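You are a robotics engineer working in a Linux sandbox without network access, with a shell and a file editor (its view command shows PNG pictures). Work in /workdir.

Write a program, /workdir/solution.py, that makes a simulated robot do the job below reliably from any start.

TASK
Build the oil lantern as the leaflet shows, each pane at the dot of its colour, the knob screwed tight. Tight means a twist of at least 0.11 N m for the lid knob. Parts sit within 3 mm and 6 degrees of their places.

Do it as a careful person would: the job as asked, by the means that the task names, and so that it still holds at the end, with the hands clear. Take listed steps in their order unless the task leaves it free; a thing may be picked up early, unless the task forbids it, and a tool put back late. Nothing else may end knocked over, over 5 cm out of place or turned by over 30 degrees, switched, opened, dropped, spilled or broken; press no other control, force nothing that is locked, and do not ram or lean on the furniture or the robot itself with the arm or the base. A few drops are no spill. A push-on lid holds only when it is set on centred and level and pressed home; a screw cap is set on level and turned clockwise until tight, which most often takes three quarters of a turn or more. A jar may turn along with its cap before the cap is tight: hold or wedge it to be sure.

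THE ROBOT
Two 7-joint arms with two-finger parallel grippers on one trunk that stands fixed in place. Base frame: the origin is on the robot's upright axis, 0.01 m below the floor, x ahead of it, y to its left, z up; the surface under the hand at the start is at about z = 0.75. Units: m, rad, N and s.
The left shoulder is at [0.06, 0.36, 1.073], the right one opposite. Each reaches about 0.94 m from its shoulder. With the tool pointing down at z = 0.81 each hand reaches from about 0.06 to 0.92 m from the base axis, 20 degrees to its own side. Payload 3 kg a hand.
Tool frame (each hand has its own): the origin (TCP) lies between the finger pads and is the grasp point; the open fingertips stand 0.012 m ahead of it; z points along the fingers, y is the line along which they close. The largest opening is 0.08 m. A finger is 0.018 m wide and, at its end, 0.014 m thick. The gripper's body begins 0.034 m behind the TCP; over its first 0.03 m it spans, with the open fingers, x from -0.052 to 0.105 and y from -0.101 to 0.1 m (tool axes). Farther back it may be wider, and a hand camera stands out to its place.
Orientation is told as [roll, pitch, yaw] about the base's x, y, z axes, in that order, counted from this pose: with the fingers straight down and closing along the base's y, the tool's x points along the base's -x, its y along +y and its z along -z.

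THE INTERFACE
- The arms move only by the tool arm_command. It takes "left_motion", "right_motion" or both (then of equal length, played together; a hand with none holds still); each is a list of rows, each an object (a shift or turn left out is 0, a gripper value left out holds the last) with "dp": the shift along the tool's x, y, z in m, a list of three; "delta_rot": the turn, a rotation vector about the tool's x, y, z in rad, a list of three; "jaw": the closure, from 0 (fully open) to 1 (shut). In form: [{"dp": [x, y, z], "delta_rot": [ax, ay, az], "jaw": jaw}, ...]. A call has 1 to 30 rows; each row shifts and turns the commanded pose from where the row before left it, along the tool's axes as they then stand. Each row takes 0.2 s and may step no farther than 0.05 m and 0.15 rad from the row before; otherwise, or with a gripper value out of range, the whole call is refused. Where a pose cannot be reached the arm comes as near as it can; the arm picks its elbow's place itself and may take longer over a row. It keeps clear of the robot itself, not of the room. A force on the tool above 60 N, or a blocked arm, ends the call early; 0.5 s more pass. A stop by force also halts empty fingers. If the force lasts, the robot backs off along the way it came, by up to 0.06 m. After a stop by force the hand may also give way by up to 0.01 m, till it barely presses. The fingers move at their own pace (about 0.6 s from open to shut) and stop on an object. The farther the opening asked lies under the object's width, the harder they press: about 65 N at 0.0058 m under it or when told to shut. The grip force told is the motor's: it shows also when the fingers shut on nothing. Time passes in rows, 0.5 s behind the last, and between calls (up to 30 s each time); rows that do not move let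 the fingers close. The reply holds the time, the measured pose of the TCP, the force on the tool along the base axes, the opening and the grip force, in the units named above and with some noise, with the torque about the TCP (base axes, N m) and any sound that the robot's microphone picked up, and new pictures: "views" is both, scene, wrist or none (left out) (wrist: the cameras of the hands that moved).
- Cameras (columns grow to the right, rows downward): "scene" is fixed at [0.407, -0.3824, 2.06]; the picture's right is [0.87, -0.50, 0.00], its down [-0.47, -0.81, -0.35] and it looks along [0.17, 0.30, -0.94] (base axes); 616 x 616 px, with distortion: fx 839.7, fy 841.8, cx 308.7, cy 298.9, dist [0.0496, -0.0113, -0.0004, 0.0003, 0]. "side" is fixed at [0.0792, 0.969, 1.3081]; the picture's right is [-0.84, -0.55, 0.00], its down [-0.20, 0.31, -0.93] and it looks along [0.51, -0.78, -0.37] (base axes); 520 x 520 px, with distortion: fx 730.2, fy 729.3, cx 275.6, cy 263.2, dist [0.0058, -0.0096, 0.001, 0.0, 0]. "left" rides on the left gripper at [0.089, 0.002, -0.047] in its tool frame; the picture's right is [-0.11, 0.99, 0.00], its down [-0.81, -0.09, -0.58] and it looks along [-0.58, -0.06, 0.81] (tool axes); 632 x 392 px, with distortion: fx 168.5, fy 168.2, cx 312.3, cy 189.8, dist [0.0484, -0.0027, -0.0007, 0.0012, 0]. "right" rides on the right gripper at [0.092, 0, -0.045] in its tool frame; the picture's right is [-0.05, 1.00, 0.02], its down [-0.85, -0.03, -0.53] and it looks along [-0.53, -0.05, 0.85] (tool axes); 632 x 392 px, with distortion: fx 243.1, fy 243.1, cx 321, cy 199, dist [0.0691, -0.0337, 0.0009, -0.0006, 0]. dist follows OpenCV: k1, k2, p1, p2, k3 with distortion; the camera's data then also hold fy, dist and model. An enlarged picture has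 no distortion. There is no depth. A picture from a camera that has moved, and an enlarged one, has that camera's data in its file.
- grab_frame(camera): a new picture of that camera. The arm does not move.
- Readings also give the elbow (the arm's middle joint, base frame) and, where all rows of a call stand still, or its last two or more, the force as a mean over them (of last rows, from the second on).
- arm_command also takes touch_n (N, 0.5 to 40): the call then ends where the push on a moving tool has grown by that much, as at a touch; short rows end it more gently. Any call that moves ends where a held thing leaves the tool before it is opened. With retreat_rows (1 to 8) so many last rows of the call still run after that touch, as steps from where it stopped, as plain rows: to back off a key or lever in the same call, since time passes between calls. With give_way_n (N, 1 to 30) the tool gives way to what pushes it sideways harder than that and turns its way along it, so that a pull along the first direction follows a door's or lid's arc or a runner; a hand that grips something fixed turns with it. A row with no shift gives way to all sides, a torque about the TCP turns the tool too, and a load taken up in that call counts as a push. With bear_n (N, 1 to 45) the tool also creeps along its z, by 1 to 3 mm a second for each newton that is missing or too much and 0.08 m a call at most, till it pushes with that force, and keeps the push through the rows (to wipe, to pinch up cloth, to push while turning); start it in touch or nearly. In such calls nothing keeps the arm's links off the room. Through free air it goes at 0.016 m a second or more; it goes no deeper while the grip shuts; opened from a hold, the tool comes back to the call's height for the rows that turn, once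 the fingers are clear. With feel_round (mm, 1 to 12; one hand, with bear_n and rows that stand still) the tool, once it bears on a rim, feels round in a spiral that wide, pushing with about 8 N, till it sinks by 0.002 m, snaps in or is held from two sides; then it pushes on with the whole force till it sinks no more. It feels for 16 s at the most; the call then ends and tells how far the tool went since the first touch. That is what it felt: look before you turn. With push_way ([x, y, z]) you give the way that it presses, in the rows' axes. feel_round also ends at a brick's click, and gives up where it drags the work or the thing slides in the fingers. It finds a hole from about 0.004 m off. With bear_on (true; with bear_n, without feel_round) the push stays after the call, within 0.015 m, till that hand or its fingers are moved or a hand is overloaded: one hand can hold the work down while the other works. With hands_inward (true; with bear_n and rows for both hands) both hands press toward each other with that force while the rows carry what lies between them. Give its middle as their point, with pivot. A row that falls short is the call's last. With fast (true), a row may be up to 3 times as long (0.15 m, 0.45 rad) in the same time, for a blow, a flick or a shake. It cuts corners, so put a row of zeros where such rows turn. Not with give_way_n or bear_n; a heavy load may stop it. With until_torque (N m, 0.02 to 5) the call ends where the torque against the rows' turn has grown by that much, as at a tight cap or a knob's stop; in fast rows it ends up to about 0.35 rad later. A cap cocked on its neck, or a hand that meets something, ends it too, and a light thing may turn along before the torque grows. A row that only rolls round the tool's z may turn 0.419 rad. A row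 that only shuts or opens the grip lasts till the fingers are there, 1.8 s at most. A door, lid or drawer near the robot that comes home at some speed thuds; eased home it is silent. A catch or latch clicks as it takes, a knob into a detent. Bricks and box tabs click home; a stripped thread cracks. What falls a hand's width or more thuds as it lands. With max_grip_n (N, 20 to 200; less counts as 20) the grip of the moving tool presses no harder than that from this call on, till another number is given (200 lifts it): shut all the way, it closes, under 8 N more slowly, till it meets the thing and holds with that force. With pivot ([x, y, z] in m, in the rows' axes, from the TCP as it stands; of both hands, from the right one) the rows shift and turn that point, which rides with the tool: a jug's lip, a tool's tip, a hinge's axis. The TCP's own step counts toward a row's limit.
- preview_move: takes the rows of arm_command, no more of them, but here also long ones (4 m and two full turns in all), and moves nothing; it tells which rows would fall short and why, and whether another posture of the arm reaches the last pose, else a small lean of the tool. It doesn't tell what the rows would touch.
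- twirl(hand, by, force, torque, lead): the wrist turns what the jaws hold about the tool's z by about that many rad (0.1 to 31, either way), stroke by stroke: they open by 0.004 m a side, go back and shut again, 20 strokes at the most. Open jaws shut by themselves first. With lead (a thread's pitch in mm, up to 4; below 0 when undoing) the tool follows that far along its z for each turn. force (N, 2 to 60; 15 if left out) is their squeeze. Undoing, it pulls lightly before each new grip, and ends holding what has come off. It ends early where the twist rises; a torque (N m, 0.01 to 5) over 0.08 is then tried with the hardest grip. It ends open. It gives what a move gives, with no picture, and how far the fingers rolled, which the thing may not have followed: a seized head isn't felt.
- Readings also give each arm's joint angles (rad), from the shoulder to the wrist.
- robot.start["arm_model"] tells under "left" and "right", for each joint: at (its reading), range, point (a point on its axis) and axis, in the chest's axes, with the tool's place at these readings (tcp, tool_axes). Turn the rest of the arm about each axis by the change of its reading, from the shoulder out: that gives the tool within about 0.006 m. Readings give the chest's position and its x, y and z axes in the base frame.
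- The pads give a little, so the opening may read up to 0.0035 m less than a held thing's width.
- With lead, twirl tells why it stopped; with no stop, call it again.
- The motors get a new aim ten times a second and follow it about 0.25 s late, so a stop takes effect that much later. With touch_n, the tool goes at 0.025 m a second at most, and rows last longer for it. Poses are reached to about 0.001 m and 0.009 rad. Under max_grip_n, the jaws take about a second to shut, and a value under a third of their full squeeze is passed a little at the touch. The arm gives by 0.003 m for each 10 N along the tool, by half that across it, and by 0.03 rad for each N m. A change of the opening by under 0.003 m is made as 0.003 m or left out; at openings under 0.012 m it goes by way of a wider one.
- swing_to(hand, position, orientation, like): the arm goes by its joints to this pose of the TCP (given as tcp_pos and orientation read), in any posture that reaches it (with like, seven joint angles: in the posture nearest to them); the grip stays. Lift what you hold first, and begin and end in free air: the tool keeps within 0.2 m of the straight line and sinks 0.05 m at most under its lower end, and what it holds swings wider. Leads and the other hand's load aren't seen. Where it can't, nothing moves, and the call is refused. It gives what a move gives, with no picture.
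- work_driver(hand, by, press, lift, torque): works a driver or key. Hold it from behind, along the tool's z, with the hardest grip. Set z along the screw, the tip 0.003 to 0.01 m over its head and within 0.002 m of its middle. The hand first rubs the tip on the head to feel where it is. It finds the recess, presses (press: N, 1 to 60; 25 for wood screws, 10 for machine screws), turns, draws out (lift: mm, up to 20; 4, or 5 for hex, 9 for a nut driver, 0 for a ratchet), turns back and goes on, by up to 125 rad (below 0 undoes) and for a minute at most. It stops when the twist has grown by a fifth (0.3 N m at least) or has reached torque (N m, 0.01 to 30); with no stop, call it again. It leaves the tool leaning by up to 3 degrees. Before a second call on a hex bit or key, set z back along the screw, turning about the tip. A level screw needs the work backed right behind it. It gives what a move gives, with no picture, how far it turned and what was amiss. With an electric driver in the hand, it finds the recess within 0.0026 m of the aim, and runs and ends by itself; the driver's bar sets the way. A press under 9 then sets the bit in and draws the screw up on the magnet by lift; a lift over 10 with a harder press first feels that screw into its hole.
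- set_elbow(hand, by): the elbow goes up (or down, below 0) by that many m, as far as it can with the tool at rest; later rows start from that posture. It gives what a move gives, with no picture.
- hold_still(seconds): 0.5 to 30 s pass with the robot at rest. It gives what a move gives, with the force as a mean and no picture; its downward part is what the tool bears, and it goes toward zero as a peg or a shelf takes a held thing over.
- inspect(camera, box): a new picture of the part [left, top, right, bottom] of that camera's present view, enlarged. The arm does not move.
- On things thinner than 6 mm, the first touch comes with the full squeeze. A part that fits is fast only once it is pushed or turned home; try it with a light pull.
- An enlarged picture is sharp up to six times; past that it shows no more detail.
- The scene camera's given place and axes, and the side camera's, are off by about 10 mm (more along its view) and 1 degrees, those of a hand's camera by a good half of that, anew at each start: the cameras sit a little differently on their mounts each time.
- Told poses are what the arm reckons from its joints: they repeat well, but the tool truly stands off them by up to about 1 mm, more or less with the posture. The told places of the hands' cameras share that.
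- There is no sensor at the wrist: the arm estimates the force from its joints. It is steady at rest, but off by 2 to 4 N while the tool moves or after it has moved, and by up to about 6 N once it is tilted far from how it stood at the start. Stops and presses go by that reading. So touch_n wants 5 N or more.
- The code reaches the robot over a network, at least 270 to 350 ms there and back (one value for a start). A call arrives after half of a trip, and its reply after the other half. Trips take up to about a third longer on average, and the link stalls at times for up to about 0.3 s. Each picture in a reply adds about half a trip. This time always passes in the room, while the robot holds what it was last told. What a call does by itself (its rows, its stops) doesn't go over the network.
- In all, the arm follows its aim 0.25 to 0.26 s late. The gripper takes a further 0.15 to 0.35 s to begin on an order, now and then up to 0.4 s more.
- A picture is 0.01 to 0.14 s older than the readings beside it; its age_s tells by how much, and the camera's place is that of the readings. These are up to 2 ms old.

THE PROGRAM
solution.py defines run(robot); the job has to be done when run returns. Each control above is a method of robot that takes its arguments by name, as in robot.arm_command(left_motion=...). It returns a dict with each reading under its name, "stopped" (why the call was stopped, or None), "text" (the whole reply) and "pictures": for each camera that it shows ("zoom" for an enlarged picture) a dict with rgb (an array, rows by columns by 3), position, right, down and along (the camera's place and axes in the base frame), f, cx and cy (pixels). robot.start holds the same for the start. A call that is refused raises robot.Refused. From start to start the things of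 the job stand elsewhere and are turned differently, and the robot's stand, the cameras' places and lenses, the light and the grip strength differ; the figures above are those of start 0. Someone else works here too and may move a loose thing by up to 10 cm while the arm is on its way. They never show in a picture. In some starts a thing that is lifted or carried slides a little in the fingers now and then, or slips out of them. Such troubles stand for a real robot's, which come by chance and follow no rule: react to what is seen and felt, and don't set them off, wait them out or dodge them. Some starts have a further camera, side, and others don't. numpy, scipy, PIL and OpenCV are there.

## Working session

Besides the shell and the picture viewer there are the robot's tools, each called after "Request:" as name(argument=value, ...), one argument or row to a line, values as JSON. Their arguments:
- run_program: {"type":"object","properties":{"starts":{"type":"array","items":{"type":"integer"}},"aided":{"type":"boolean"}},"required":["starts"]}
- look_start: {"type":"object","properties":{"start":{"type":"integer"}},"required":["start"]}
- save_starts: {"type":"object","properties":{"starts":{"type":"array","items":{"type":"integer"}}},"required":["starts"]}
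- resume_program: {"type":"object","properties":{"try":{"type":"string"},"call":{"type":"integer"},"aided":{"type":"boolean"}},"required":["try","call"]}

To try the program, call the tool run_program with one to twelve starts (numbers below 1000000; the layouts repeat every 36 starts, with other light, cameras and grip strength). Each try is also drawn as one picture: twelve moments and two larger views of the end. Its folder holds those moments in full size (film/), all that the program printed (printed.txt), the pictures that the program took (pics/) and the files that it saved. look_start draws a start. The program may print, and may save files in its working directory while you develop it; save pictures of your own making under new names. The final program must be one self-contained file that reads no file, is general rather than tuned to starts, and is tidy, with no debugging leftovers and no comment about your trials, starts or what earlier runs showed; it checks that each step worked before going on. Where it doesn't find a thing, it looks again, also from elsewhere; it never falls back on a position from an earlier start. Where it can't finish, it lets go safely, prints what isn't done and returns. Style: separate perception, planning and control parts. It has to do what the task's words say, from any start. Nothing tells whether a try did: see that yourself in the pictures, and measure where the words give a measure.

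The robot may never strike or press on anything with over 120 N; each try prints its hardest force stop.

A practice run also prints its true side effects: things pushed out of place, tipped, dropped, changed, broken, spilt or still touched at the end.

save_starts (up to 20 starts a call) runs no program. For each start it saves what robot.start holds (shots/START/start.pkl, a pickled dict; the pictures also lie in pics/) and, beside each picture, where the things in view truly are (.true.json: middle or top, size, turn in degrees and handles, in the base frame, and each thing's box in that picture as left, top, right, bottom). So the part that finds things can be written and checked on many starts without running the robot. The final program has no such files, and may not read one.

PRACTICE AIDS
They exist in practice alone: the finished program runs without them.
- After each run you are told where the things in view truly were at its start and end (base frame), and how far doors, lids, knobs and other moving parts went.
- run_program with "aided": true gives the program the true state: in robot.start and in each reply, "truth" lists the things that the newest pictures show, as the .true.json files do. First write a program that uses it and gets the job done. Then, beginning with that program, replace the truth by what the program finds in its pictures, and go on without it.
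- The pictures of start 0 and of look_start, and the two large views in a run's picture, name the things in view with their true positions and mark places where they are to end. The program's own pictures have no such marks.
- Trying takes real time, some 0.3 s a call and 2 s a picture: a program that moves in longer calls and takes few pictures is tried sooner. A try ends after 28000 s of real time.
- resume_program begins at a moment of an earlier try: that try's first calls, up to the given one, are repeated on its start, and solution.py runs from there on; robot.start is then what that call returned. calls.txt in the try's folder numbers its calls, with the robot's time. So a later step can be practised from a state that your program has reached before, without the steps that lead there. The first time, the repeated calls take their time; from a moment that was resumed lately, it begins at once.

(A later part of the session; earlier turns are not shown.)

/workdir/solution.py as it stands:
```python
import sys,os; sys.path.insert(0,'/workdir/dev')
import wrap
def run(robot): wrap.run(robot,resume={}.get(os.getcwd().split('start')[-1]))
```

```bash
cd /workdir; ls; ls src dev; wc -l src/*; cat dev/build.sh dev/res.sh; ls runs | tail -20; find . -type f | wc -l
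```

```text
dev
pics
runs
shots
solution.py
src
start0
view
dev:
__pycache__
build.sh
cal0.py
cal4.pkl
chk.py
dg.py
drop.py
ed.py
ev.py
exp3.py
exp4.py
held.py
lg.sh
lib.py
meas.py
meas2.py
mont.py
ov.sh
pics.py
plansim.py
pr.sh
res.sh
sheet.py
solution_052.py
sv.py
t1.py
t10.py
t2.py
t3.py
t4.py
t5.py
t6.py
t7.py
t8.py
t9.py
why.py
wrap.py
xl.py

src:
00_head.py
10_geometry.py
12_shape.py
14_kit.py
20_view.py
22_fit.py
24_camera.py
26_world.py
30_plan.py
40_arm.py
45_body.py
50_scout.py
60_job.py
    44 src/00_head.py
   182 src/10_geometry.py
   159 src/12_shape.py
   141 src/14_kit.py
    59 src/20_view.py
   171 src/22_fit.py
   247 src/24_camera.py
    97 src/26_world.py
   382 src/30_plan.py
   176 src/40_arm.py
    41 src/45_body.py
   259 src/50_scout.py
   293 src/60_job.py
  2251 total
python - <<'F'
import glob,py_compile
s='\n\n\n'.join(open(f).read().strip('\n') for f in sorted(glob.glob('/workdir/src/*.py')))+'\n'
open('/workdir/solution.py','w').write(s);compile(s,'solution.py','exec')
print(s.count('\n'),'lines, longest',max(map(len,s.split('\n'))))
F
# res.sh [run call]...   (resume point chosen by start number)
python - "$@" <<'F'
import sys
a=sys.argv[1:];R={r.split('start')[1]:(r,int(c)) for r,c in zip(a[::2],a[1::2])}
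open('/workdir/solution.py','w').write(f"""import sys,os; sys.path.insert(0,'/workdir/dev')
import wrap
def run(robot): wrap.run(robot,resume={R}.get(os.getcwd().split('start')[-1]))
""")
F
046_start155
046_start156
046_start158
046_start162
046_start163
047_start144
048_start154
049_start20
049_start21
049_start22
049_start23
049_start24
049_start25
050_start20
050_start23
050_start56
050_start57
050_start58
050_start59
051_start57
569
```

```bash
cd /workdir/src; cat 00_head.py 10_geometry.py 12_shape.py 14_kit.py
```

```text
"""Builds the oil lantern with two arms.

Geometry    poses, and models of the kit's parts
Perception  finds parts by fitting the models' edges to pictures
Planning    arm kinematics, clearance, choice of grips and ways
Control     moves an arm, grips, feels and presses
Scouting    carries the cameras to where they can find and measure a part
Job         the leaflet's steps, each checked before the next
"""
import itertools
from collections import namedtuple
from contextlib import contextmanager, suppress
from functools import lru_cache

import cv2
import numpy as np
from scipy import ndimage
from scipy.optimize import least_squares, linear_sum_assignment
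from scipy.spatial.transform import Rotation

MM = 0.001
DEG = np.pi / 180
SIXTH = np.pi / 3
EX, EY, UP = np.eye(3)
DOWN = np.diag([-1.0, 1.0, -1.0])
HANDS = {"left": 1, "right": -1}


class Trouble(Exception):
    """Something did not work out; the text tells what."""


class NoWay(Trouble):
    """No hand gets at a part, or at its place."""


class Lost(Trouble):
    """A part is not where it was believed to be."""

    def __init__(self, part):
        super().__init__(f"the {part.name} is not where it was")
        self.part = part


# ---------------------------------------------------------------------------
# Geometry
# ---------------------------------------------------------------------------

def rot(vector):
    return Rotation.from_rotvec(vector).as_matrix()


def rotvec(matrix):
    return Rotation.from_matrix(matrix).as_rotvec()


def norm(vectors):
    return np.linalg.norm(vectors, axis=-1)


def unit(vectors):
    return vectors / np.maximum(norm(vectors), 1e-12)[..., None]


def heading(angle):
    """Level unit vectors at these angles."""
    return np.stack([np.cos(angle), np.sin(angle), np.zeros_like(angle)], axis=-1)


def bearing(vector):
    return np.arctan2(vector[..., 1], vector[..., 0])


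def wrap(angle, period=2 * np.pi):
    return (angle + period / 2) % period - period / 2


def level(vector):
    return vector * (1, 1, 0)


class Pose:
    """A frame: its origin p, and its axes as the columns of R."""

    def __init__(self, p=(0, 0, 0), R=None):
        self.p = np.array(p, float)
        self.R = np.eye(3) if R is None else np.array(R, float)

    @classmethod
    def upright(cls, p, yaw=0.0):
        return cls(p, rot(UP * yaw))

    def __matmul__(self, other):
        return Pose(self(other.p), self.R @ other.R)

    def __call__(self, points):
        return np.asarray(points) @ self.R.T + self.p

    def local(self, points):
        return (np.asarray(points) - self.p) @ self.R

    def inverse(self):
        return Pose(-self.p @ self.R, self.R.T)

    def shifted(self, by):
        return Pose(self.p + by, self.R)

    def turned(self, vector, about=None):
        about = self.p if about is None else about
        turn = rot(vector)
        return Pose(about + turn @ (self.p - about), turn @ self.R)

    def toward(self, other, share):
        turn = rotvec(self.R.T @ other.R)
        return Pose(self.p + share * (other.p - self.p), self.R @ rot(share * turn))

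    def angle_to(self, other):
        return norm(rotvec(self.R.T @ other.R))

    @property
    def yaw(self):
        return bearing(self.R[:, 0])

    @property
    def lean(self):
        return np.arccos(np.clip(self.R[2, 2], -1, 1))


def ring(count, radius, start=0.0):
    """Points spaced evenly round a circle, as x and y."""
    return radius * heading(start + np.arange(count) * 2 * np.pi / count)[:, :2]


def line_edge(a, b, step):
    """Points along a straight edge, each with the edge's direction."""
    a, b = np.array(a, float), np.array(b, float)
    count = max(1, int(norm(b - a) / step))
    shares = (np.arange(count) + 1.0) / (count + 1)
    return np.hstack([a + shares[:, None] * (b - a), np.tile(unit(b - a), (count, 1))])


def circle_edge(centre, radius, step):
    count = max(8, int(2 * np.pi * radius / step))
    angles = np.arange(count) * 2 * np.pi / count
    return np.hstack([centre + radius * heading(angles), heading(angles + np.pi / 2)])


def loop_edge(corners, step):
    return np.vstack([line_edge(a, b, step) for a, b in zip(corners, np.roll(corners, -1, 0))])


def at_height(outline, z):
    return np.column_stack([outline, np.full(len(outline), z)])


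def within(outline, points):
    """Which of the plane points lie inside the polygon."""
    x, y = points[..., 0], points[..., 1]
    inside = np.zeros(x.shape, bool)
    for (x0, y0), (x1, y1) in zip(outline, np.roll(outline, -1, 0)):
        if y0 != y1:
            inside ^= ((y0 > y) != (y1 > y)) & (x < x0 + (y - y0) * (x1 - x0) / (y1 - y0))
    return inside


class Lathe:
    """A round solid; its profile of (radius, height) runs from the axis back to the axis.

    The corners listed in smooth show only where they form the outline.
    """

    def __init__(self, profile, step, smooth=(), at=(0, 0, 0)):
        self.profile, self.step, self.at = np.array(profile, float), step, np.array(at)
        self.rims = {i: circle_edge(UP * z, r, step) for i, (r, z) in enumerate(profile) if r > 0}
        self.smooth = smooth
        self.points = np.vstack(list(self.rims.values()))[:, :3] + at

    def holds(self, points):
        points = points - self.at
        return within(self.profile, np.stack([norm(points[..., :2]) + 1e-6, points[..., 2]], -1))

    def edges(self, eye):
        eye, edges, slopes = eye - self.at, [], np.diff(self.profile, axis=0)
        for i, rim in self.rims.items():
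            if i in self.smooth:
                sight = eye - rim[:, :3]
                outward = (sight * unit(level(rim[:, :3]))).sum(1)
                before, after = (dz * outward - dr * sight[:, 2] for dr, dz in slopes[i - 1:i + 1])
                rim = rim[before * after < 0]
            edges.append(rim)
        for (r, z), (dr, dz) in zip(self.profile, slopes):
            cosine = (r + dr * (eye[2] - z) / max(dz, 1e-6)) / max(norm(eye[:2]), 1e-6)
            if dz > self.step and abs(cosine) < 1:
                for way in heading(bearing(eye) + np.array([-1, 1]) * np.arccos(cosine)):
                    foot = way * r + UP * z
                    edges.append(line_edge(foot, foot + way * dr + UP * dz, self.step))
        return np.vstack(edges) + np.r_[self.at, 0, 0, 0]


class Prism:
    """A polygon in the first two axes of order, drawn out from low to high along the third."""

    def __init__(self, outline, low, high, step, side_step=None, order=(0, 1, 2)):
        self.outline, self.low, self.high = np.array(outline, float), low, high
        self.order = list(order)
        foot, top = at_height(self.outline, low), at_height(self.outline, high)
        lines = [loop_edge(foot, step), loop_edge(top, step)]
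        lines += [line_edge(a, b, side_step or step) for a, b in zip(foot, top)]
        back = np.argsort(order)
        self.lines = np.vstack(lines)[:, np.r_[back, back + 3]]
        self.points = np.vstack([self.lines[:, :3], foot[:, back], top[:, back]])

    def holds(self, points):
        points = points[..., self.order]
        inside = (points[..., 2] > self.low) & (points[..., 2] < self.high)
        inside[inside] = within(self.outline, points[inside])
        return inside

    def edges(self, eye):
        """The edges, without the far ones of an end face that is seen at a grazing angle."""
        eye, points = eye[self.order], self.lines[:, self.order[:2]]
        if max(self.low - eye[2], eye[2] - self.high) > 0.08 * norm(eye):
            return self.lines
        return self.lines[~within(self.outline, points + 0.1 * unit(eye[:2] - points))]


class Shape:
    """A model in mm, with its origin on its axis.

    marks are edges drawn on it; turns tells how often it looks the same in a turn (0: always);
    sure is the share of its edges that a picture has to show for it to count as seen.
    """

    def __init__(self, solids, marks=(), turns=0, sure=0.45):
        self.solids, self.marks, self.turns, self.sure = solids, list(marks), turns, sure
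        rims = np.vstack([solid.points for solid in solids])
        self.low, self.high = rims.min(0), rims.max(0)
        self.radius = norm(rims[:, :2]).max()
        self.round = all(isinstance(solid, Lathe) for solid in solids)
        x, y, z = [np.arange(b - 0.1, a, -step) for a, b, step in zip(self.low, self.high, (7, 7, 2))]
        grid = np.stack(np.meshgrid(x, y, z), -1).reshape(-1, len(z), 3)
        solid = self.holds(grid)
        tops = grid[np.arange(len(grid)), solid.argmax(1)][solid.any(1)]
        self.cloud = np.unique(np.vstack([rims, tops]).round(1), axis=0)

    def holds(self, points):
        return np.any([solid.holds(points) for solid in self.solids], axis=0)

    def edges(self, eye):
        return np.vstack([solid.edges(eye) for solid in self.solids] + self.marks)

    def hides(self, points, eye):
        ways = unit(eye - points) + 1e-9
        bounds = (np.array([self.low, self.high])[:, None] - points) / ways
        near, far = np.maximum(bounds.min(0).max(1), 0.6), bounds.max(0).min(1)
        hidden = (far > near) & (near < norm(eye - points))
        if hidden.any():
            steps = near[hidden, None] + (far - near)[hidden, None] * np.linspace(0, 1, 20) ** 2
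            along = points[hidden, None] + ways[hidden, None] * steps[..., None]
            hidden[hidden] = self.holds(along).any(1)
        return hidden


class Part:
    """A thing in the room, loose or in a seat; scale is the length of one unit of its shape.

    astray tells that it is lost, or has fallen over and not been stood up since.
    """

    astray = False

    def __init__(self, name, shape, pose=None, scale=MM, seat=None):
        self.name, self.shape, self.pose, self.scale, self.seat = name, shape, pose, scale, seat

    def at(self, pose):
        return Part(self.name, self.shape, pose, self.scale, self.seat)

    @property
    def root(self):
        """The lowest of the things that carry this one."""
        return self.seat.holder.root if self.seat else self

    @property
    def lies(self):
        return self.pose.lean > 8 * DEG

    @property
    def turns(self):
        """How often the part looks the same in a turn about the upright."""
        return 1 if self.lies else self.shape.turns

    @property
    def radius(self):
        return norm(level(self.cloud - self.middle)).max()

    @property
    def extent(self):
        """How far the part reaches from its middle."""
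        return np.hypot(self.shape.radius, (self.shape.high - self.shape.low)[2] / 2) * self.scale

    def point(self, local):
        return self.pose(np.asarray(local) * self.scale)

    def frame(self, local, yaw=0.0):
        return self.pose @ Pose.upright(np.asarray(local) * self.scale, yaw)

    @property
    def cloud(self):
        return self.point(self.shape.cloud)

    @property
    def middle(self):
        return self.point((self.shape.low + self.shape.high) / 2)

    @property
    def floor(self):
        return self.cloud[:, 2].min()

    def resting(self, place, turn):
        """The part, turned so, with its middle over the place and its lowest point at its height."""
        part = self.at(Pose(R=turn))
        return self.at(Pose(place - level(part.middle) - UP * part.floor, turn))

    def holds(self, points):
        return self.shape.holds(self.pose.local(points) / self.scale)

    def clashes(self, others):
        """Whether much of the part lies inside other things."""
        core = (self.cloud + self.middle) / 2
        return any(other.holds(core).mean() > 0.15
                   for other in others if norm(other.middle - self.middle) < other.extent + self.extent)

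    def leanings(self):
        """The part as it is, and leaning as its seat allows."""
        play = self.seat.play if self.seat else 0
        return [self.at(self.pose @ Pose(R=rot(EX * share * play)))
                for share in ((0, 1, -1, 0.5, -0.5) if play else (0,))]

    def hides(self, points, eye):
        local = self.pose.local
        return self.shape.hides(local(points) / self.scale, local(eye) / self.scale)

    def edges(self, eye, others=()):
        """The points and directions of the edges that can be seen from the eye."""
        edges = self.shape.edges(self.pose.local(eye) / self.scale)
        points, tangents = self.point(edges[:, :3]), edges[:, 3:] @ self.pose.R.T
        sight = unit(self.middle - eye)
        for part in (self, *others):
            if norm(np.cross(part.middle - eye, sight)) < part.extent + self.extent:
                seen = ~part.hides(points, eye)
                points, tangents = points[seen], tangents[seen]
        return points, tangents


def symmetries(turns, fineness=1):
    count = turns or 24 * fineness
    return [Pose(R=rot(UP * 2 * np.pi * k / count)) for k in range(count)]


class Seat:
    """A place for a part in a holder, which it enters from above by depth; lengths in mm.

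    turns tells in how many ways round the part fits in (0: any), play how far it may lean in it.
    """

    def __init__(self, holder, place, depth, yaw=0.0, turns=0, play=0.0):
        self.holder, self.place, self.depth = holder, place, depth
        self.yaw, self.turns, self.play = yaw, turns, play

    @classmethod
    def on_table(cls, part):
        return cls(Part("table", None, part.pose), 0 * UP, 0, turns=2 if part.shape is PANE else 0)

    @property
    def pose(self):
        return self.holder.frame(self.place, self.yaw)

    def nearest(self, pose):
        """Of the poses in which a part sits squarely in the seat, the one nearest to this."""
        return min((self.pose @ turn for turn in symmetries(self.turns, fineness=6)), key=pose.angle_to)

    def holds(self, pose):
        """Whether a part in this pose sits right."""
        return (norm(pose.p - self.pose.p) < 3 * MM + 0.06 * self.play
                and pose.angle_to(self.nearest(pose)) < 5 * DEG + self.play)
def oblong(half_x, half_y):
    return np.array([(1, 1), (-1, 1), (-1, -1), (1, -1)]) * (half_x, half_y)


def moved_edge(edge, pose):
    return np.hstack([pose(edge[:, :3]), edge[:, 3:] @ pose.R.T])


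def tipped(*leans):
    return [rot(EX * lean * DEG) for lean in leans]


def post_outline():
    lobe = np.vstack([[(8.95, -1.9), (3.8, -1.9), (3.8, 1.9), (8.95, 1.9)], ring(12, 9.15, 45 * DEG)[:2]])
    return np.vstack([lobe @ rot(UP * 2 * SIXTH * k)[:2, :2].T for k in range(3)])


# The kit in mm. Its true size differs from this by a common factor, which is measured.
BASE_TOP, RECESS_FLOOR, POST_HEIGHT, TENON, PANE_HEIGHT = 16.4, 12.0, 80.0, 12.5, 77.0
SOCKETS = at_height(ring(6, 57.85), BASE_TOP)
DOTS = at_height(ring(6, 63.05, SIXTH / 2), BASE_TOP)
RACKED_POSTS = np.array([(x, y, 19.7) for x in (-46.85, 0, 46.85) for y in (-24.35, 24.35)])
RACKED_PANES = np.array([(0, 33.45 * (k - 2.5), 4.6) for k in range(6)])
HUES = {"red": 0, "orange": 27, "yellow": 54, "green": 125, "blue": 225, "purple": 280}

BASE = Shape(
    [Prism(ring(6, 83.8), 0, BASE_TOP, 6)],
    [circle_edge(UP * BASE_TOP, 27.0, 4)] + [circle_edge(dot, 6.83, 3) for dot in DOTS]
    + [loop_edge(socket + at_height(ring(3, -7.8, bearing(socket)), 0), 3) for socket in SOCKETS],
    turns=6)
DISH = Shape([Lathe([(0, 0), (25.4, 0), (26.03, 0.65), (26.03, 14.9), (23.17, 14.9), (22.64, 3.7),
                     (0, 3.7)], 2.5, smooth=(1, 2))])
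CUP = Shape([Lathe([(0, 0), (21, 0), (22.03, 1), (22.03, 22.5), (19, 22.5), (18.4, 3.8), (0, 3.8)],
                   2.5, smooth=(1, 2))])
CANDLE = Shape([Lathe([(0, 0), (16.9, 0), (17.96, 1.1), (17.96, 30.3), (17.34, 31.8), (15.8, 32.4),
                       (0, 32.4)], 2, smooth=(1, 2, 3, 4, 5))])
POST = Shape(
    [Prism(post_outline(), 0, POST_HEIGHT, 1.2, 7), Prism(ring(3, -6.7), -TENON, 0, 1.2),
     Lathe([(0, 80), (2.78, 80), (2.78, 88.5), (1, 92.4), (0, 92.4)], 1.2, smooth=(2,))],
    turns=3, sure=0.33)
PANE = Shape(
    [Prism([(-22.85, 0), (22.85, 0), (24.65, 1.8), (24.65, 75.2), (22.85, 77), (-22.85, 77),
            (-24.65, 75.2), (-24.65, 1.8)], -1.4, 1.4, 2.5, 0.7, order=(0, 2, 1))],
    turns=2)
CROWN = Shape(
    [Prism(ring(6, 70.9), 0, 10, 5)],
    [circle_edge(UP * 10, 24.6, 3)]
    + [circle_edge(level(socket) + UP * 10, 3.5, 2) for socket in SOCKETS],
    turns=6)
BOWL = Shape([Lathe([(0, 0), (23.3, 0), (23.3, 10.5), (27.06, 10.5), (27.06, 21.7), (21.7, 21.7),
                     (21.7, 3.4), (0, 3.4)], 3)])
LID = Shape(
    [Lathe([(0, 0), (20.7, 0), (20.7, 5.8), (26.07, 5.8), (26.07, 14.9), (19.6, 20.6), (10, 24.2),
            (1.8, 25.2), (1.8, 31.8), (0, 31.8)], 2, smooth=(5, 6))],
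    [moved_edge(circle_edge(0, 1.93, 2),
                Pose(R=rot(UP * k * SIXTH / 2)) @ Pose((23.14, 0, 18), rot(EY * 41.5 * DEG)))
     for k in range(12)],
    turns=12)
KNOB = Shape([Lathe([(0, 0), (7.3, 0), (7.3, 3.5), (11.55, 5.6), (11.55, 15.5), (9, 17.3), (0, 18.3)],
                    1.2, smooth=(3, 4, 5))])
POST_RACK = Shape(
    [Prism(oblong(67.9, 44.4), 0, 19.8, 7)], [circle_edge(place, 6.9, 3) for place in RACKED_POSTS],
    turns=2, sure=0.3)
PANE_RACK = Shape(
    [Prism(oblong(31.5, 100.5), 0, 23.4, 6)],
    [line_edge((-31.5, y + side, 23.4), (31.5, y + side, 23.4), 8)
     for y in RACKED_PANES[:, 1] for side in (-2.3, 2.3)],
    turns=2, sure=0.3)
CARD = Pose(R=rot(-EY * 61 * DEG))
LEAFLET = Shape(
    [Prism([(0, 0), (225, 0), CARD(EX * 305)[::2]], -208, 208, 10, order=(0, 2, 1))], turns=1)
FINGER = Shape([Prism([(-0.5, 13), (15, 13), (15, -8), (27, -22), (27, -40), (-0.5, -40)],
                      -10, 10, 10, order=(1, 2, 0))])

# Models for parts that are astray: a post of unknown roll, a pane with its star, the candle with its wick.
ROD = Shape([Lathe([(0, -TENON), (5, -TENON), (5, 0), (9, 0), (9, 80), (2.78, 80), (2.78, 88.5), (1, 92.4),
                    (0, 92.4)], 2.5, smooth=(2, 3, 4, 6))], sure=0.29)
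STAR = ring(16, 1) * np.tile((16.2, 6.35), 8)[:, None] + (0, PANE_HEIGHT / 2)
WICK = Lathe([(0, 32.4), (0.7, 32.4), (0.7, 39), (0, 39)], 0.7, smooth=(1, 2))
ASTRAY = {
    POST: ROD,
    PANE: Shape(PANE.solids, [loop_edge(at_height(STAR, y)[:, [0, 2, 1]], 4) for y in (-1.4, 1.4)], 2),
    CANDLE: Shape(CANDLE.solids + [WICK]),
}

# What a rack holds: the shape, where and how it sits, and its outline as seen from afar.
Stock = namedtuple("Stock", "shape places depth turns play outlines")
STOCKS = {
    POST_RACK: Stock(POST, RACKED_POSTS, TENON, 0, 0, [
        Lathe([(0, 0), (9.2, 0), (9.2, POST_HEIGHT), (0, POST_HEIGHT)], 4, (2,), place)
        for place in RACKED_POSTS]),
    PANE_RACK: Stock(PANE, RACKED_PANES, 19, 2, 5 * DEG, [
        Prism(oblong(24.65, 1.4) + place[:2], 23.4, place[2] + PANE_HEIGHT, 4, 6)
        for place in RACKED_PANES]),
}

# The plain ways in which a loose part rests, and others in which it may lean on something.
UPRIGHT, FLAT = tipped(0, 90)
STANCES = {
    **{shape: (tipped(0, 90, 147 if shape is LID else 180), tipped(*range(0, 181, 15)))
       for shape in (DISH, CUP, CANDLE, BOWL, LID, KNOB)},
    **{shape: ([UPRIGHT], []) for shape in (BASE, POST_RACK, PANE_RACK)},
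    CROWN: ([UPRIGHT], tipped(8, 16, 24, 32, 40)),
    POST: ([FLAT], tipped(*range(0, 90, 5))),
    PANE: ([FLAT], [turn @ rot(EY * spin * DEG) for turn in tipped(*range(0, 90, 9)) for spin in (0, 90)]
           + [rot(EY * spin * DEG) for spin in range(15, 90, 15)]),
}

# Ways to grip a part: the width between the pads, the height of the fingertips, the play of the open
# jaws and the shift from the axis (mm); the hand's yaws (degrees); the force; a cost;
# and whether the fingers are on the very edges that go into a seat.
Pinch = namedtuple("Pinch", "width tips play aside yaws force cost edgewise",
                   defaults=(14, (0, 0), (0,), 40, 0, False))
BOTH_WAYS = (0, 180)
OFF_CENTRE = dict(aside=(16, 0), yaws=BOTH_WAYS, cost=6, edgewise=True)
KNOB_PINCH = Pinch(22.8, 3, force=60)
PINCHES = {
    DISH: [Pinch(52.1, 6.4), Pinch(51, 3, **OFF_CENTRE)],
    CUP: [Pinch(43.9, 14), Pinch(43, 9, **OFF_CENTRE)],
    CANDLE: [Pinch(35.7, 22)],
    POST: [Pinch(18.4, tips, play=10, yaws=BOTH_WAYS, force=60, cost=cost)
           for tips, cost in ((55, 0), (65, 1.5))],
    PANE: [Pinch(2.8, 58), Pinch(2.8, 66, cost=1.5),
           Pinch(49.3, 64, yaws=(90,), cost=2, edgewise=True)],
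    CROWN: [Pinch(37.6, 1.5, play=13, aside=(0, 43), yaws=BOTH_WAYS, force=60)],
    BOWL: [Pinch(54.1, 13), Pinch(53, 9, **OFF_CENTRE)],
    LID: [Pinch(52.1, 7.6), Pinch(51, 3, **OFF_CENTRE)],
    KNOB: [KNOB_PINCH],
}

# The same for parts that have fallen over; here the heights are those of the pads' middle.
ALL_ROUND = tuple(range(0, 360, 30))
FALLEN_PINCHES = {
    **{shape: [PINCHES[shape][0]._replace(tips=height, yaws=ALL_ROUND)]
       for shape, height in ((DISH, 11), (CUP, 15), (CANDLE, 20), (BOWL, 16), (LID, 11), (KNOB, 12))},
    POST: [Pinch(18.2, height, play=10, yaws=ALL_ROUND, force=60) for height in (62, 46, 30, 14)],
    PANE: [Pinch(49.3, height, play=10, yaws=(90, 270), edgewise=True) for height in (66, 52, 38, 24, 11)]
    + [Pinch(2.8, height, play=10, aside=(x, 0), yaws=BOTH_WAYS)
       for x, height in ((0, 67), (15, 67), (-15, 67), (15, 50), (-15, 50))],
    CROWN: [PINCHES[CROWN][0]._replace(tips=9, aside=(0, y), yaws=ALL_ROUND[::2]) for y in (43, -43)],
}
```

```bash
cd /workdir/src; cat 20_view.py 22_fit.py 24_camera.py; grep -n ndimage *
```

```text
# ---------------------------------------------------------------------------
# Perception
# ---------------------------------------------------------------------------

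def camera_pose(picture):
    axes = np.column_stack([picture["right"], picture["down"], picture["along"]])
    return Pose(picture["position"], rot(rotvec(axes)))


class View:
    """A picture, with the best known pose of its camera, its white and the fingers in it."""

    def __init__(self, picture, pose, white=(1, 1, 1), fingers=()):
        self.picture, self.pose, self.white, self.fingers = picture, pose, white, fingers
        self.rgb = np.asarray(picture["rgb"])
        self.size = np.array(self.rgb.shape[1::-1])
        self.focal = np.array([picture["f"], picture.get("fy", picture["f"])])
        self.middle = np.array([picture["cx"], picture["cy"]])
        self.dist = np.array(picture.get("dist", np.zeros(5)), float)
        self.kept = {}

    def project(self, points):
        local = self.pose.local(points)
        flat = local[..., :2] / np.maximum(local[..., 2:], 1e-3)
        if self.dist.any():
            k1, k2, p1, p2, k3 = self.dist
            x, y = flat[..., 0], flat[..., 1]
            r2 = np.minimum(x * x + y * y, 2.5)
            gain = 1 + r2 * (k1 + r2 * (k2 + r2 * k3))
            flat = np.stack([x * gain + 2 * p1 * x * y + p2 * (r2 + 2 * x * x),
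                             y * gain + p1 * (r2 + 2 * y * y) + 2 * p2 * x * y], -1)
        return flat * self.focal + self.middle

    def shows(self, points, margin=3):
        pixels = self.project(points)
        return np.all((pixels > margin) & (pixels < self.size - 1 - margin), axis=-1)

    def pixel_size(self, point):
        """How much of the world one pixel spans at this point."""
        return max(self.pose.local(point)[2], 0.03) / self.focal[0]

    def sample(self, image, points):
        pixels = self.project(points).astype(np.float32)
        grid = pixels.reshape(-1, pixels.shape[-2], 2)
        values = cv2.remap(image, grid, None, cv2.INTER_LINEAR, borderMode=cv2.BORDER_REPLICATE)
        return values.reshape(pixels.shape[:-1] + image.shape[2:])

    def colours(self, points):
        return self.sample(self.rgb, points) / self.white

    def tones(self, blur):
        """The picture's logarithm, smoothed: edges count alike in light and shade."""
        key = ("tones", round(max(blur, 0.7), 1))
        if key not in self.kept:
            tones = np.log(self.rgb.astype(np.float32) + 40)
            self.kept[key] = cv2.GaussianBlur(tones, (0, 0), key[1])


def seen_edges(view, part, others=()):
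    points, tangents = part.edges(view.pose.p, (*view.fingers, *others))
    shown = view.shows(points, 5)
    return points[shown], tangents[shown]


def edge_offsets(view, points, tangents, reach):
    """The way across each model edge, and how far that way the picture has one (else nan)."""
    across = unit(np.cross(tangents, points - view.pose.p))
    pixel = view.pixel_size(points.mean(0))
    reach = max(reach, 3 * pixel)
    step = max(pixel / 2, reach / 40)
    spots = np.arange(-reach, reach + step / 2, step)
    lines = points[:, None] + across[:, None] * spots[:, None]
    tones = view.tones(1.6 * step / pixel)
    profiles = np.mean([view.sample(tones, lines + tangents[:, None] * step * k)
                        for k in (-4, -2, 0, 2, 4)], axis=0)
    slopes = norm(profiles[:, 2:] - profiles[:, :-2])
    before, here, after = slopes[:, :-2], slopes[:, 1:-1], slopes[:, 2:]
    peaks = (here >= before) & (here > after) & (here > 0.025)
    merit = peaks * np.sqrt(here) * np.exp(-(spots[2:-2] / reach) ** 2)
    best = np.arange(len(points)), merit.argmax(1)
    bend = np.minimum(before[best] - 2 * here[best] + after[best], -1e-9)
    offsets = spots[2:-2][best[1]] + step * (before[best] - after[best]) / (2 * bend)
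    return across, np.where(peaks.any(1), offsets, np.nan)


def freedom(shift, turn=(0, 0, 0), axes=np.eye(3)):
    """How far a pose may be off: mm along, and degrees about, each of the axes."""
    return np.kron(np.eye(2), axes) * np.r_[np.multiply(shift, MM), np.multiply(turn, DEG)]


def fit(views, part, free, others=(), pivot=None, reach=2 * MM):
    """The pose near the part's in which its edges best meet those of the pictures."""
    pivot = part.middle if pivot is None else pivot
    state, pose = np.zeros(6), part.pose
    for span in np.geomspace(reach, 0.5 * MM, 5):
        slopes, offsets, floors = [np.zeros((0, 6))], [[]], [[]]
        for view in views:
            points, tangents = seen_edges(view, part.at(pose), others)
            if len(points):
                across, offset = edge_offsets(view, points, tangents, span)
                found = np.isfinite(offset)
                levers = np.cross(points - pivot - (free @ state)[:3], across)
                slopes.append(np.hstack([across, levers])[found] @ free)
                offsets.append(offset[found])
                floors.append(np.full(found.sum(), 0.15 * MM + view.pixel_size(pivot) / 2))
        slopes, offsets, floors = map(np.concatenate, (slopes, offsets, floors))
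        change = np.zeros(6)
        for spread in np.geomspace(span / 2, span / 6, 6):
            misses = (offsets - slopes @ change) / np.maximum(spread, floors)
            weighted = slopes.T / (4 * floors * (1 + misses ** 2)) ** 2
            change = np.linalg.solve(weighted @ slopes + np.eye(6), weighted @ offsets - state)
        state += change
        twist = free @ state
        pose = part.pose.turned(twist[3:], pivot).shifted(twist[:3])
    return pose


def grain(tones, softness):
    """Per pixel, the way in which the picture's edges run, as a vector of the doubled angle."""
    gx, gy = (cv2.Sobel(tones, cv2.CV_32F, *way, scale=1 / 8) for way in ((1, 0), (0, 1)))
    xx, yy, xy = (cv2.transform(g, np.ones((1, 3))) for g in (gx * gx, gy * gy, gx * gy))
    return np.dstack([yy - xx, -2 * xy]) / (xx + yy + softness ** 2)[..., None]


def doubled(ways):
    return heading(2 * bearing(ways))[..., :2]


def support(view, part, others=(), way=None):
    """The share of the part's edges that the picture shows, in their places and directions.

    With a way, the edges count as far as they tell of a shift along it.
    """
    points, tangents = seen_edges(view, part, others)
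    if len(points) < 12:
        return 0.0
    slack = 0.3 * MM + 0.6 * view.pixel_size(part.middle)
    across, offsets = edge_offsets(view, points, tangents, 1.5 * slack)
    offsets = np.nan_to_num(offsets, nan=5 * slack)
    points = points + across * offsets[:, None]
    if "grain" not in view.kept:
        view.kept["grain"] = grain(view.tones(1.2), 0.006)
    ways = doubled(view.project(points + tangents * MM) - view.project(points))
    agreement = (view.sample(view.kept["grain"], points) * ways).sum(1)
    shown = np.maximum(agreement, 0) ** 2 * np.exp(-(offsets / slack) ** 4)
    if way is not None:
        return np.average(shown, weights=abs(across @ way) + 1e-3)
    return shown.sum() / max(len(points), 0.2 * len(part.edges(view.pose.p)[0]))


def likeness(view, part, poses, half, cell, others):
    """For each pose, a map of how well the picture shows the part when it is shifted by so many cells."""
    eye, middle = view.pose.p, part.middle
    spacing = 2 * (eye[2] - middle[2]) / half.max()
    scores, figures = np.zeros((len(poses), *(2 * half[::-1] + 1))), []
    for pose in poses:
        # Each edge is carried along its line of sight onto the nearest of a few level planes.
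        points, tangents = part.at(pose).edges(eye, others)
        if not len(points) or unit(eye - points)[:, 2].min() < 0.3:
            return scores
        planes = np.round((points[:, 2] - middle[2]) / spacing)
        drop = (middle[2] + planes * spacing - eye[2])[:, None]
        here, ahead = (eye + (p - eye) * drop / (p - eye)[:, 2:]
                       for p in (points, points + tangents * MM))
        weights = np.minimum(norm(ahead - here) / MM, 1)
        figures.append((planes, np.round((here - middle)[:, :2] / cell).astype(int),
                        doubled(ahead - here) * (weights / weights.sum())[:, None]))
    rim = max(np.abs(cells).max() for _, cells, _ in figures)
    x, y = np.meshgrid(*[np.arange(-2 * n, 2 * n + 1) * cell / 2 for n in half + rim])
    tones, maps = view.tones(0.25 * cell / view.pixel_size(middle)), {}
    for plane in np.unique(np.concatenate([planes for planes, _, _ in figures])):
        grid = middle + np.dstack([x, y, np.full(x.shape, plane * spacing)])
        ways = grain(view.sample(tones, grid), 0.025) * view.shows(grid)[..., None]
        ways = cv2.GaussianBlur(ways, (0, 0), 1.0)[::2, ::2]
        maps[plane] = ways - cv2.blur(ways, (15, 15))
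    for k, (planes, cells, ways) in enumerate(figures):
        for plane in np.unique(planes):
            kernel, chosen = np.zeros((2 * rim + 1, 2 * rim + 1, 2), np.float32), planes == plane
            np.add.at(kernel, (cells[chosen, 1] + rim, cells[chosen, 0] + rim), ways[chosen])
            scores[k] += cv2.matchTemplate(maps[plane], kernel, cv2.TM_CCORR)
    return scores


def spot(views, part, yaws, half, cell, count=1, others=()):
    """The likeliest poses, as (score, pose), of a part shifted level by up to half and turned."""
    half, found = np.ceil(np.ones(2) * half / cell).astype(int), []
    poses = [part.pose.turned(UP * yaw, part.middle) for yaw in yaws]
    maps = np.mean([likeness(view, part, poses, half, cell, others) for view in views], axis=0)
    for pose, scores in zip(poses, maps):
        for _ in range(count):
            _, score, _, place = cv2.minMaxLoc(scores)
            found.append((score, pose.shifted(np.r_[(place - half) * cell, 0])))
            cv2.circle(scores, place, 6, -1, -1)
    return distinct(found, 6 * cell)[:count]


def best(finds):
    return max(finds, key=lambda find: find[0])


def distinct(finds, apart):
    """Finds as (score, pose, ...), best first, without those that lie near a better one."""
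    kept = []
    for find in sorted(finds, key=lambda find: -find[0]):
        if all(norm(level(find[1].p - other[1].p)) > apart for other in kept):
            kept.append(find)
    return kept


def yaws_of(part, cell):
    """Turns that cover all of a part's looks, about two cells apart at its rim."""
    if not part.turns:
        return [0.0]
    period = 2 * np.pi / part.turns
    count = int(period * part.radius / cell / 2) + 1
    return wrap(np.arange(count) * period / count, period)


def chroma(colours):
    """Hue and saturation as a vector."""
    red, green, blue = np.moveaxis(colours, -1, 0)
    opposed = np.stack([red - (green + blue) / 2, (green - blue) * np.sin(SIXTH)], -1)
    return opposed / (colours.max(-1, keepdims=True) + 10)


def name_colours(colours):
    """Gives each of six colours one of the six names."""
    misses = wrap(bearing(chroma(colours))[:, None] - np.array(list(HUES.values())) * DEG)
    return [list(HUES)[k] for k in linear_sum_assignment(misses ** 2)[1]]

class Camera:
    """One of the robot's cameras; fix tells how it truly sits against its told pose."""

    def __init__(self, robot, name, arm=None):
        self.robot, self.name, self.arm = robot, name, arm
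        self.first = robot.start["pictures"][name]
        self.mount, self.shots = self.carrier.inverse() @ camera_pose(self.first), 1
        self.fix, self.white = Pose(), np.ones(3)

    @property
    def carrier(self):
        return self.arm.pose if self.arm else Pose()

    @property
    def outlook(self):
        """The present view, for its geometry alone."""
        return View(self.first, self.carrier @ self.mount @ self.fix)

    def view(self, picture):
        told, fingers = camera_pose(picture), []
        if self.arm:
            self.shots += 1
            self.mount = self.mount.toward(self.carrier.inverse() @ told, 1 / self.shots)
            self.arm.pose = told @ self.mount.inverse()
            pad = Pose(EY * self.arm.width / 2)
            fingers = [Part("finger", FINGER, self.arm.pose @ Pose(R=rot(UP * turn)) @ pad)
                       for turn in (0, np.pi)]
        return View(picture, told @ self.fix, self.white, fingers)

    def frame(self):
        return self.view(self.robot.grab_frame(camera=self.name)["pictures"][self.name])

    def zoom(self, part, margin):
        """An enlarged picture of the part and what lies within the margin round it."""
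        outlook = self.outlook
        pixels, rim = outlook.project(part.cloud), margin / outlook.pixel_size(part.middle)
        low = np.clip(pixels.min(0) - rim, 0, outlook.size - 30)
        high = np.clip(pixels.max(0) + rim, low + 30, outlook.size)
        lack = np.maximum(outlook.size / 6 - (high - low), 0) / 2
        box = np.r_[np.maximum(low - lack, 0), np.minimum(high + lack, outlook.size)]
        reply = self.robot.inspect(camera=self.name, box=box.astype(int).tolist())
        return self.view(reply["pictures"]["zoom"])


class Gauge:
    """Works out the base's size and pose, and how the cameras sit, from sights of the base."""

    BASE_SPREAD = np.array([50 * MM, 50 * MM, 8 * MM, 5 * DEG, 0.06 * MM])
    CAMERA_SPREAD = np.repeat([8 * MM, DEG, 0.6 * MM], 3)

    def __init__(self, base):
        self.guess, self.sights, self.cameras = base.at(base.pose), [], []

    def add(self, camera, view, seen):
        """Takes in the base as it appears in one more view; gives the best estimate so far."""
        self.sights.append((camera, camera_pose(view.picture), view.pose.local(seen.point(DOTS))))
        if camera not in self.cameras:
            self.cameras.append(camera)
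        grey = np.median(view.colours(seen.point(at_height(ring(24, 40), BASE_TOP))), axis=0)
        camera.white = view.white * grey / grey.mean()
        state = np.zeros(5 + 9 * len(self.cameras))
        state = least_squares(self.misses, state, method="lm").x
        base, fixes = self.unpack(least_squares(self.misses, state, loss="soft_l1", f_scale=2).x)
        for camera, (_, fix) in fixes.items():
            camera.fix = fix
        return base

    def unpack(self, state):
        """The base, and for each camera the shift of what carries it and its fix."""
        change = state[:5] * self.BASE_SPREAD
        base = self.guess.at(self.guess.pose.turned(UP * change[3]).shifted(change[:3]))
        base.scale += change[4]
        changes = state[5:].reshape(-1, 9) * self.CAMERA_SPREAD
        return base, {camera: (Pose(change[6:]), Pose(change[:3], rot(change[3:6])))
                      for camera, change in zip(self.cameras, changes)}

    def misses(self, state):
        base, fixes = self.unpack(state)
        misses = [state]
        for camera, told, dots in self.sights:
            shift, fix = fixes[camera]
            expected = unit((shift @ told @ fix).local(base.point(DOTS))) * norm(dots)[:, None]
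            misses.append((expected - dots).ravel() / (0.15 * MM))
        return np.concatenate(misses)


def find_leaflet(view, table):
    """The leaflet's pose, by the bare paper between its columns of drawings and by its edges."""
    up, along = np.meshgrid((38, 135, 220), np.linspace(-198, 198, 9))
    spots = CARD(np.dstack([up, along, 0 * up]).reshape(-1, 3)) * MM
    paper = np.repeat(np.arange(9) % 2 == 0, 3)
    x, y = np.meshgrid(np.arange(0.6, 1.15, 0.01), np.arange(-0.5, 0.5, 0.01))
    feet = np.dstack([x, y, np.full(x.shape, table)]).reshape(-1, 1, 3)
    pale = view.tones(5 * MM / view.pixel_size(feet.mean((0, 1)))).min(2)
    finds = []
    for yaw in np.arange(-45, 46, 3) * DEG:
        points = feet + spots @ rot(UP * yaw).T
        values, shown = view.sample(pale, points), view.shows(points)
        steps = (values[:, 3:] - values[:, :-3]) * np.where(paper[3:], 1, -1)
        scores = (np.tanh(steps / 0.3) * shown[:, 3:] * shown[:, :-3]).mean(1)
        finds.append((scores.max(), Pose.upright(feet[scores.argmax(), 0], yaw)))
    leaflet = Part("leaflet", LEAFLET, best(finds)[1])
    return spot([view], leaflet, np.arange(-5, 6) * DEG, 18 * MM, 3 * MM)[0][1]


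def find_clutter(view, table, known):
    """Places on the table at which the picture shows something other than the known parts."""
    x, y = np.meshgrid(np.arange(0.25, 1.05, 2.5 * MM), np.arange(-0.75, 0.75, 2.5 * MM))
    grid = np.dstack([x, y, np.full(x.shape, table)])
    near, far = (np.log(cv2.medianBlur(view.sample(view.rgb, grid), size) + 20.0) for size in (5, 41))
    light = (near - far).mean(2)
    odd = (norm(near - far - light[..., None]) > 0.08) | (light > 0.2) | (light < -0.6)
    bare = np.ones(view.rgb.shape[:2], np.uint8)
    for part in known:
        swollen = part.cloud + 15 * MM * unit(part.cloud - part.middle)
        cv2.fillConvexPoly(bare, cv2.convexHull(view.project(swollen).astype(np.int32)), 0)
    for finger in view.fingers:
        bare[int(view.project(finger.cloud)[:, 1].min()):] = 0
    steep = unit(view.pose.p - grid)[..., 2] > 0.68
    odd = cv2.morphologyEx(view.sample(bare, grid) * (odd & steep & view.shows(grid)),
                           cv2.MORPH_OPEN, np.ones((3, 3)))
    return grid[::3, ::3][odd[::3, ::3] > 0]


def recognise(view, part, others, half=0.0, turn=0.0):
    """The best fit, as (support, pose), of a part that may be shifted by half and turned by turn.

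    Of fits that are about equally good, the one nearest to its believed place counts.
    """
    cell = max(view.pixel_size(part.middle), part.radius / 35, half / 25)
    yaws = [yaw for yaw in yaws_of(part, cell) if abs(yaw) <= turn]
    lean = 1.0 if part.seat else 0.1
    free, finds = freedom((2, 2, 0.7), (lean, lean, 4 if part.turns else 0)), []
    for start in part.leanings():
        places = spot([view], start, yaws, half, cell, 2, (*view.fingers, *others)) if half else []
        for _, pose in [(0, start.pose)] + places:
            pose = fit([view], part.at(pose), free, others, reach=max(1.2 * cell, 1.5 * MM))
            finds.append((support(view, part.at(pose), others), pose))
        if best(finds)[0] > 0.75:
            break
    return max(finds, key=lambda find: find[0] - 10 * min(norm(find[1].p - part.pose.p), 4 * MM))


def colour_match(views, part, others):
    """How well the views agree that a post is dark or that a pane has its hue, from 0.4 to 1."""
    def agrees(view):
        colour = tint(view, part, others)
        if kind == "post":
            return colour.max() < 110
        return chroma(colour) @ heading(HUES[kind] * DEG)[:2] > max(0.88 * norm(chroma(colour)), 0.25)

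    kind = part.name.removesuffix(" pane")
    return min(0.4 + np.mean([agrees(view) for view in views]), 1) if kind in ("post", *HUES) else 1


def recognise_from_sides(views, part, others):
    """The best fit to several views, as (support, pose), of a part that may lean or lie raised."""
    free = freedom((4, 4, 5), (8, 8, 5)) * (0.3 if part.seat else 1)
    for reach in (3 * MM, 1.5 * MM) if part.seat else (5 * MM, 2 * MM):
        part = part.at(fit(views, part, free, others, reach=reach))
    nudged = (fit([view], part, freedom((1, 1, 1)), others, reach=1.5 * MM) for view in views)
    scores = sorted(support(view, part.at(pose), others) for view, pose in zip(views, nudged))
    return np.mean(scores[-2:] if part.seat else scores) * colour_match(views, part, others), part.pose


def recognise_either_end(views, part, others):
    """The same for a loose part which, if it is round, may have its other end up."""
    def merit(find):
        # With its plain end up a round part shows little but its outline, which fits either end.
        plain = find[1].R[2, 2] * (1 if part.shape is KNOB else -1) > 0.87
        return find[0] - 0.19 * plain

    ends = [part.pose, part.pose.turned(np.pi * part.pose.R[:, 0], part.middle)][:1 + part.shape.round]
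    return max((recognise_from_sides(views, part.at(end), others) for end in ends), key=merit)


def search(views, starts, others, half):
    """Fits, as (support, pose), at the likeliest places for a loose part near any of the starts."""
    finds = []
    for start in starts:
        cell = np.clip(start.extent / 20, 1.2 * MM, 2.5 * MM)
        finds += spot(views, start, yaws_of(start, 1.3 * cell), half, cell, 6)
    places = (starts[0].at(pose) for _, pose in sorted(finds, key=lambda find: -find[0]))
    places = (place for place in places
              if not place.clashes(others) and colour_match(views, place, others) > 0.5)
    return [recognise_from_sides(views, place, others) for place in itertools.islice(places, 12)]


def flattened(part):
    """The part's axes, once it has sunk onto the face or side that is nearest to the table."""
    up = part.pose.R[2]
    sides = [EY, -EY] if part.shape is PANE else [unit(level(up))]
    face = part.pose.R @ max([UP, -UP, *sides], key=up.dot)
    return rot(unit(np.cross(face, UP)) * np.arccos(min(face[2], 1))) @ part.pose.R


def settled(part, table):
    """The part's pose, made exact where it shows the part resting flat, or on the table."""
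    flat = Pose(R=flattened(part))
    turn = flat.R if part.pose.angle_to(flat) < 4 * DEG else part.pose.R
    floor = table if part.floor < table + 4 * MM else part.floor
    return part.resting(level(part.middle) + UP * floor, turn).pose


def recognise_held(view, part, tool, others):
    """The best fit, as (support, pose), of a part that may have slid or swung between the pads."""
    def judged(pose):
        return np.mean([support(view, part.at(pose), others, way) for way in (None, ahead)]), pose

    def fitted(start, free, handicap):
        score, pose = judged(fit([view], part.at(start), free, others, tool.p))
        return score - handicap, pose

    aside, across, ahead = tool.R.T
    face, twist = part.pose.R[:, 1] * np.sign(part.pose.R[:, 1] @ across), 1.5
    if part.shape is PANE and face @ across > 0.9:
        # A pane that is held by its faces lies flat and midway between the pads.
        flat = part.pose.turned(np.cross(face, across), tool.p)
        part, twist = part.at(flat.shifted(-across * tool.local(flat.p)[1])), 0.2
    firm = freedom((0.7, 0.5, 0.7), (0.7, 0.7, twist), tool.R)
    loose = freedom((3, 0.5, 3), (0.7, 4, twist), tool.R)
    finds = [fitted(part.pose, firm, 0), fitted(part.pose, loose, 0.05)]
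    overlap = 12 * MM - tool.local(part.cloud)[:, 2].min()
    slid = [finds[0][1].shifted(ahead * slide) for slide in np.arange(-3 * MM, overlap, MM)]
    slid += [part.pose.shifted(aside * slide) for slide in np.arange(-5, 5.1, 0.5) * MM]
    slid.sort(key=lambda pose: -support(view, part.at(pose), others, ahead))
    finds += [fitted(pose, firm, 0.04) for pose in slid[:3]]
    if best(finds)[0] < 0.45 and part.shape is not ROD:
        for slide, swing in itertools.product(np.arange(0, overlap, 4 * MM), range(-12, 13, 3)):
            start = part.pose.shifted(ahead * slide).turned(across * swing * DEG, tool.p)
            finds.append(fitted(start, loose, 0.15))
    return best(finds)


def tint(view, part, others=()):
    """The colour of what can be seen of a part."""
    points = part.middle + (part.cloud - part.middle) * np.array([0.4, 0.7, 0.9])[:, None, None]
    points = points.reshape(-1, 3)
    for other in (*view.fingers, *others):
        seen = ~other.hides(points, view.pose.p)
        points = points[seen] if seen.any() else points
    return np.median(view.colours(points), axis=0)


def dot_colours(view, base):
    return np.median(view.colours(base.point(DOTS[:, None] + at_height(ring(8, 3.5), 0))), axis=1)
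00_head.py:17:from scipy import ndimage
```

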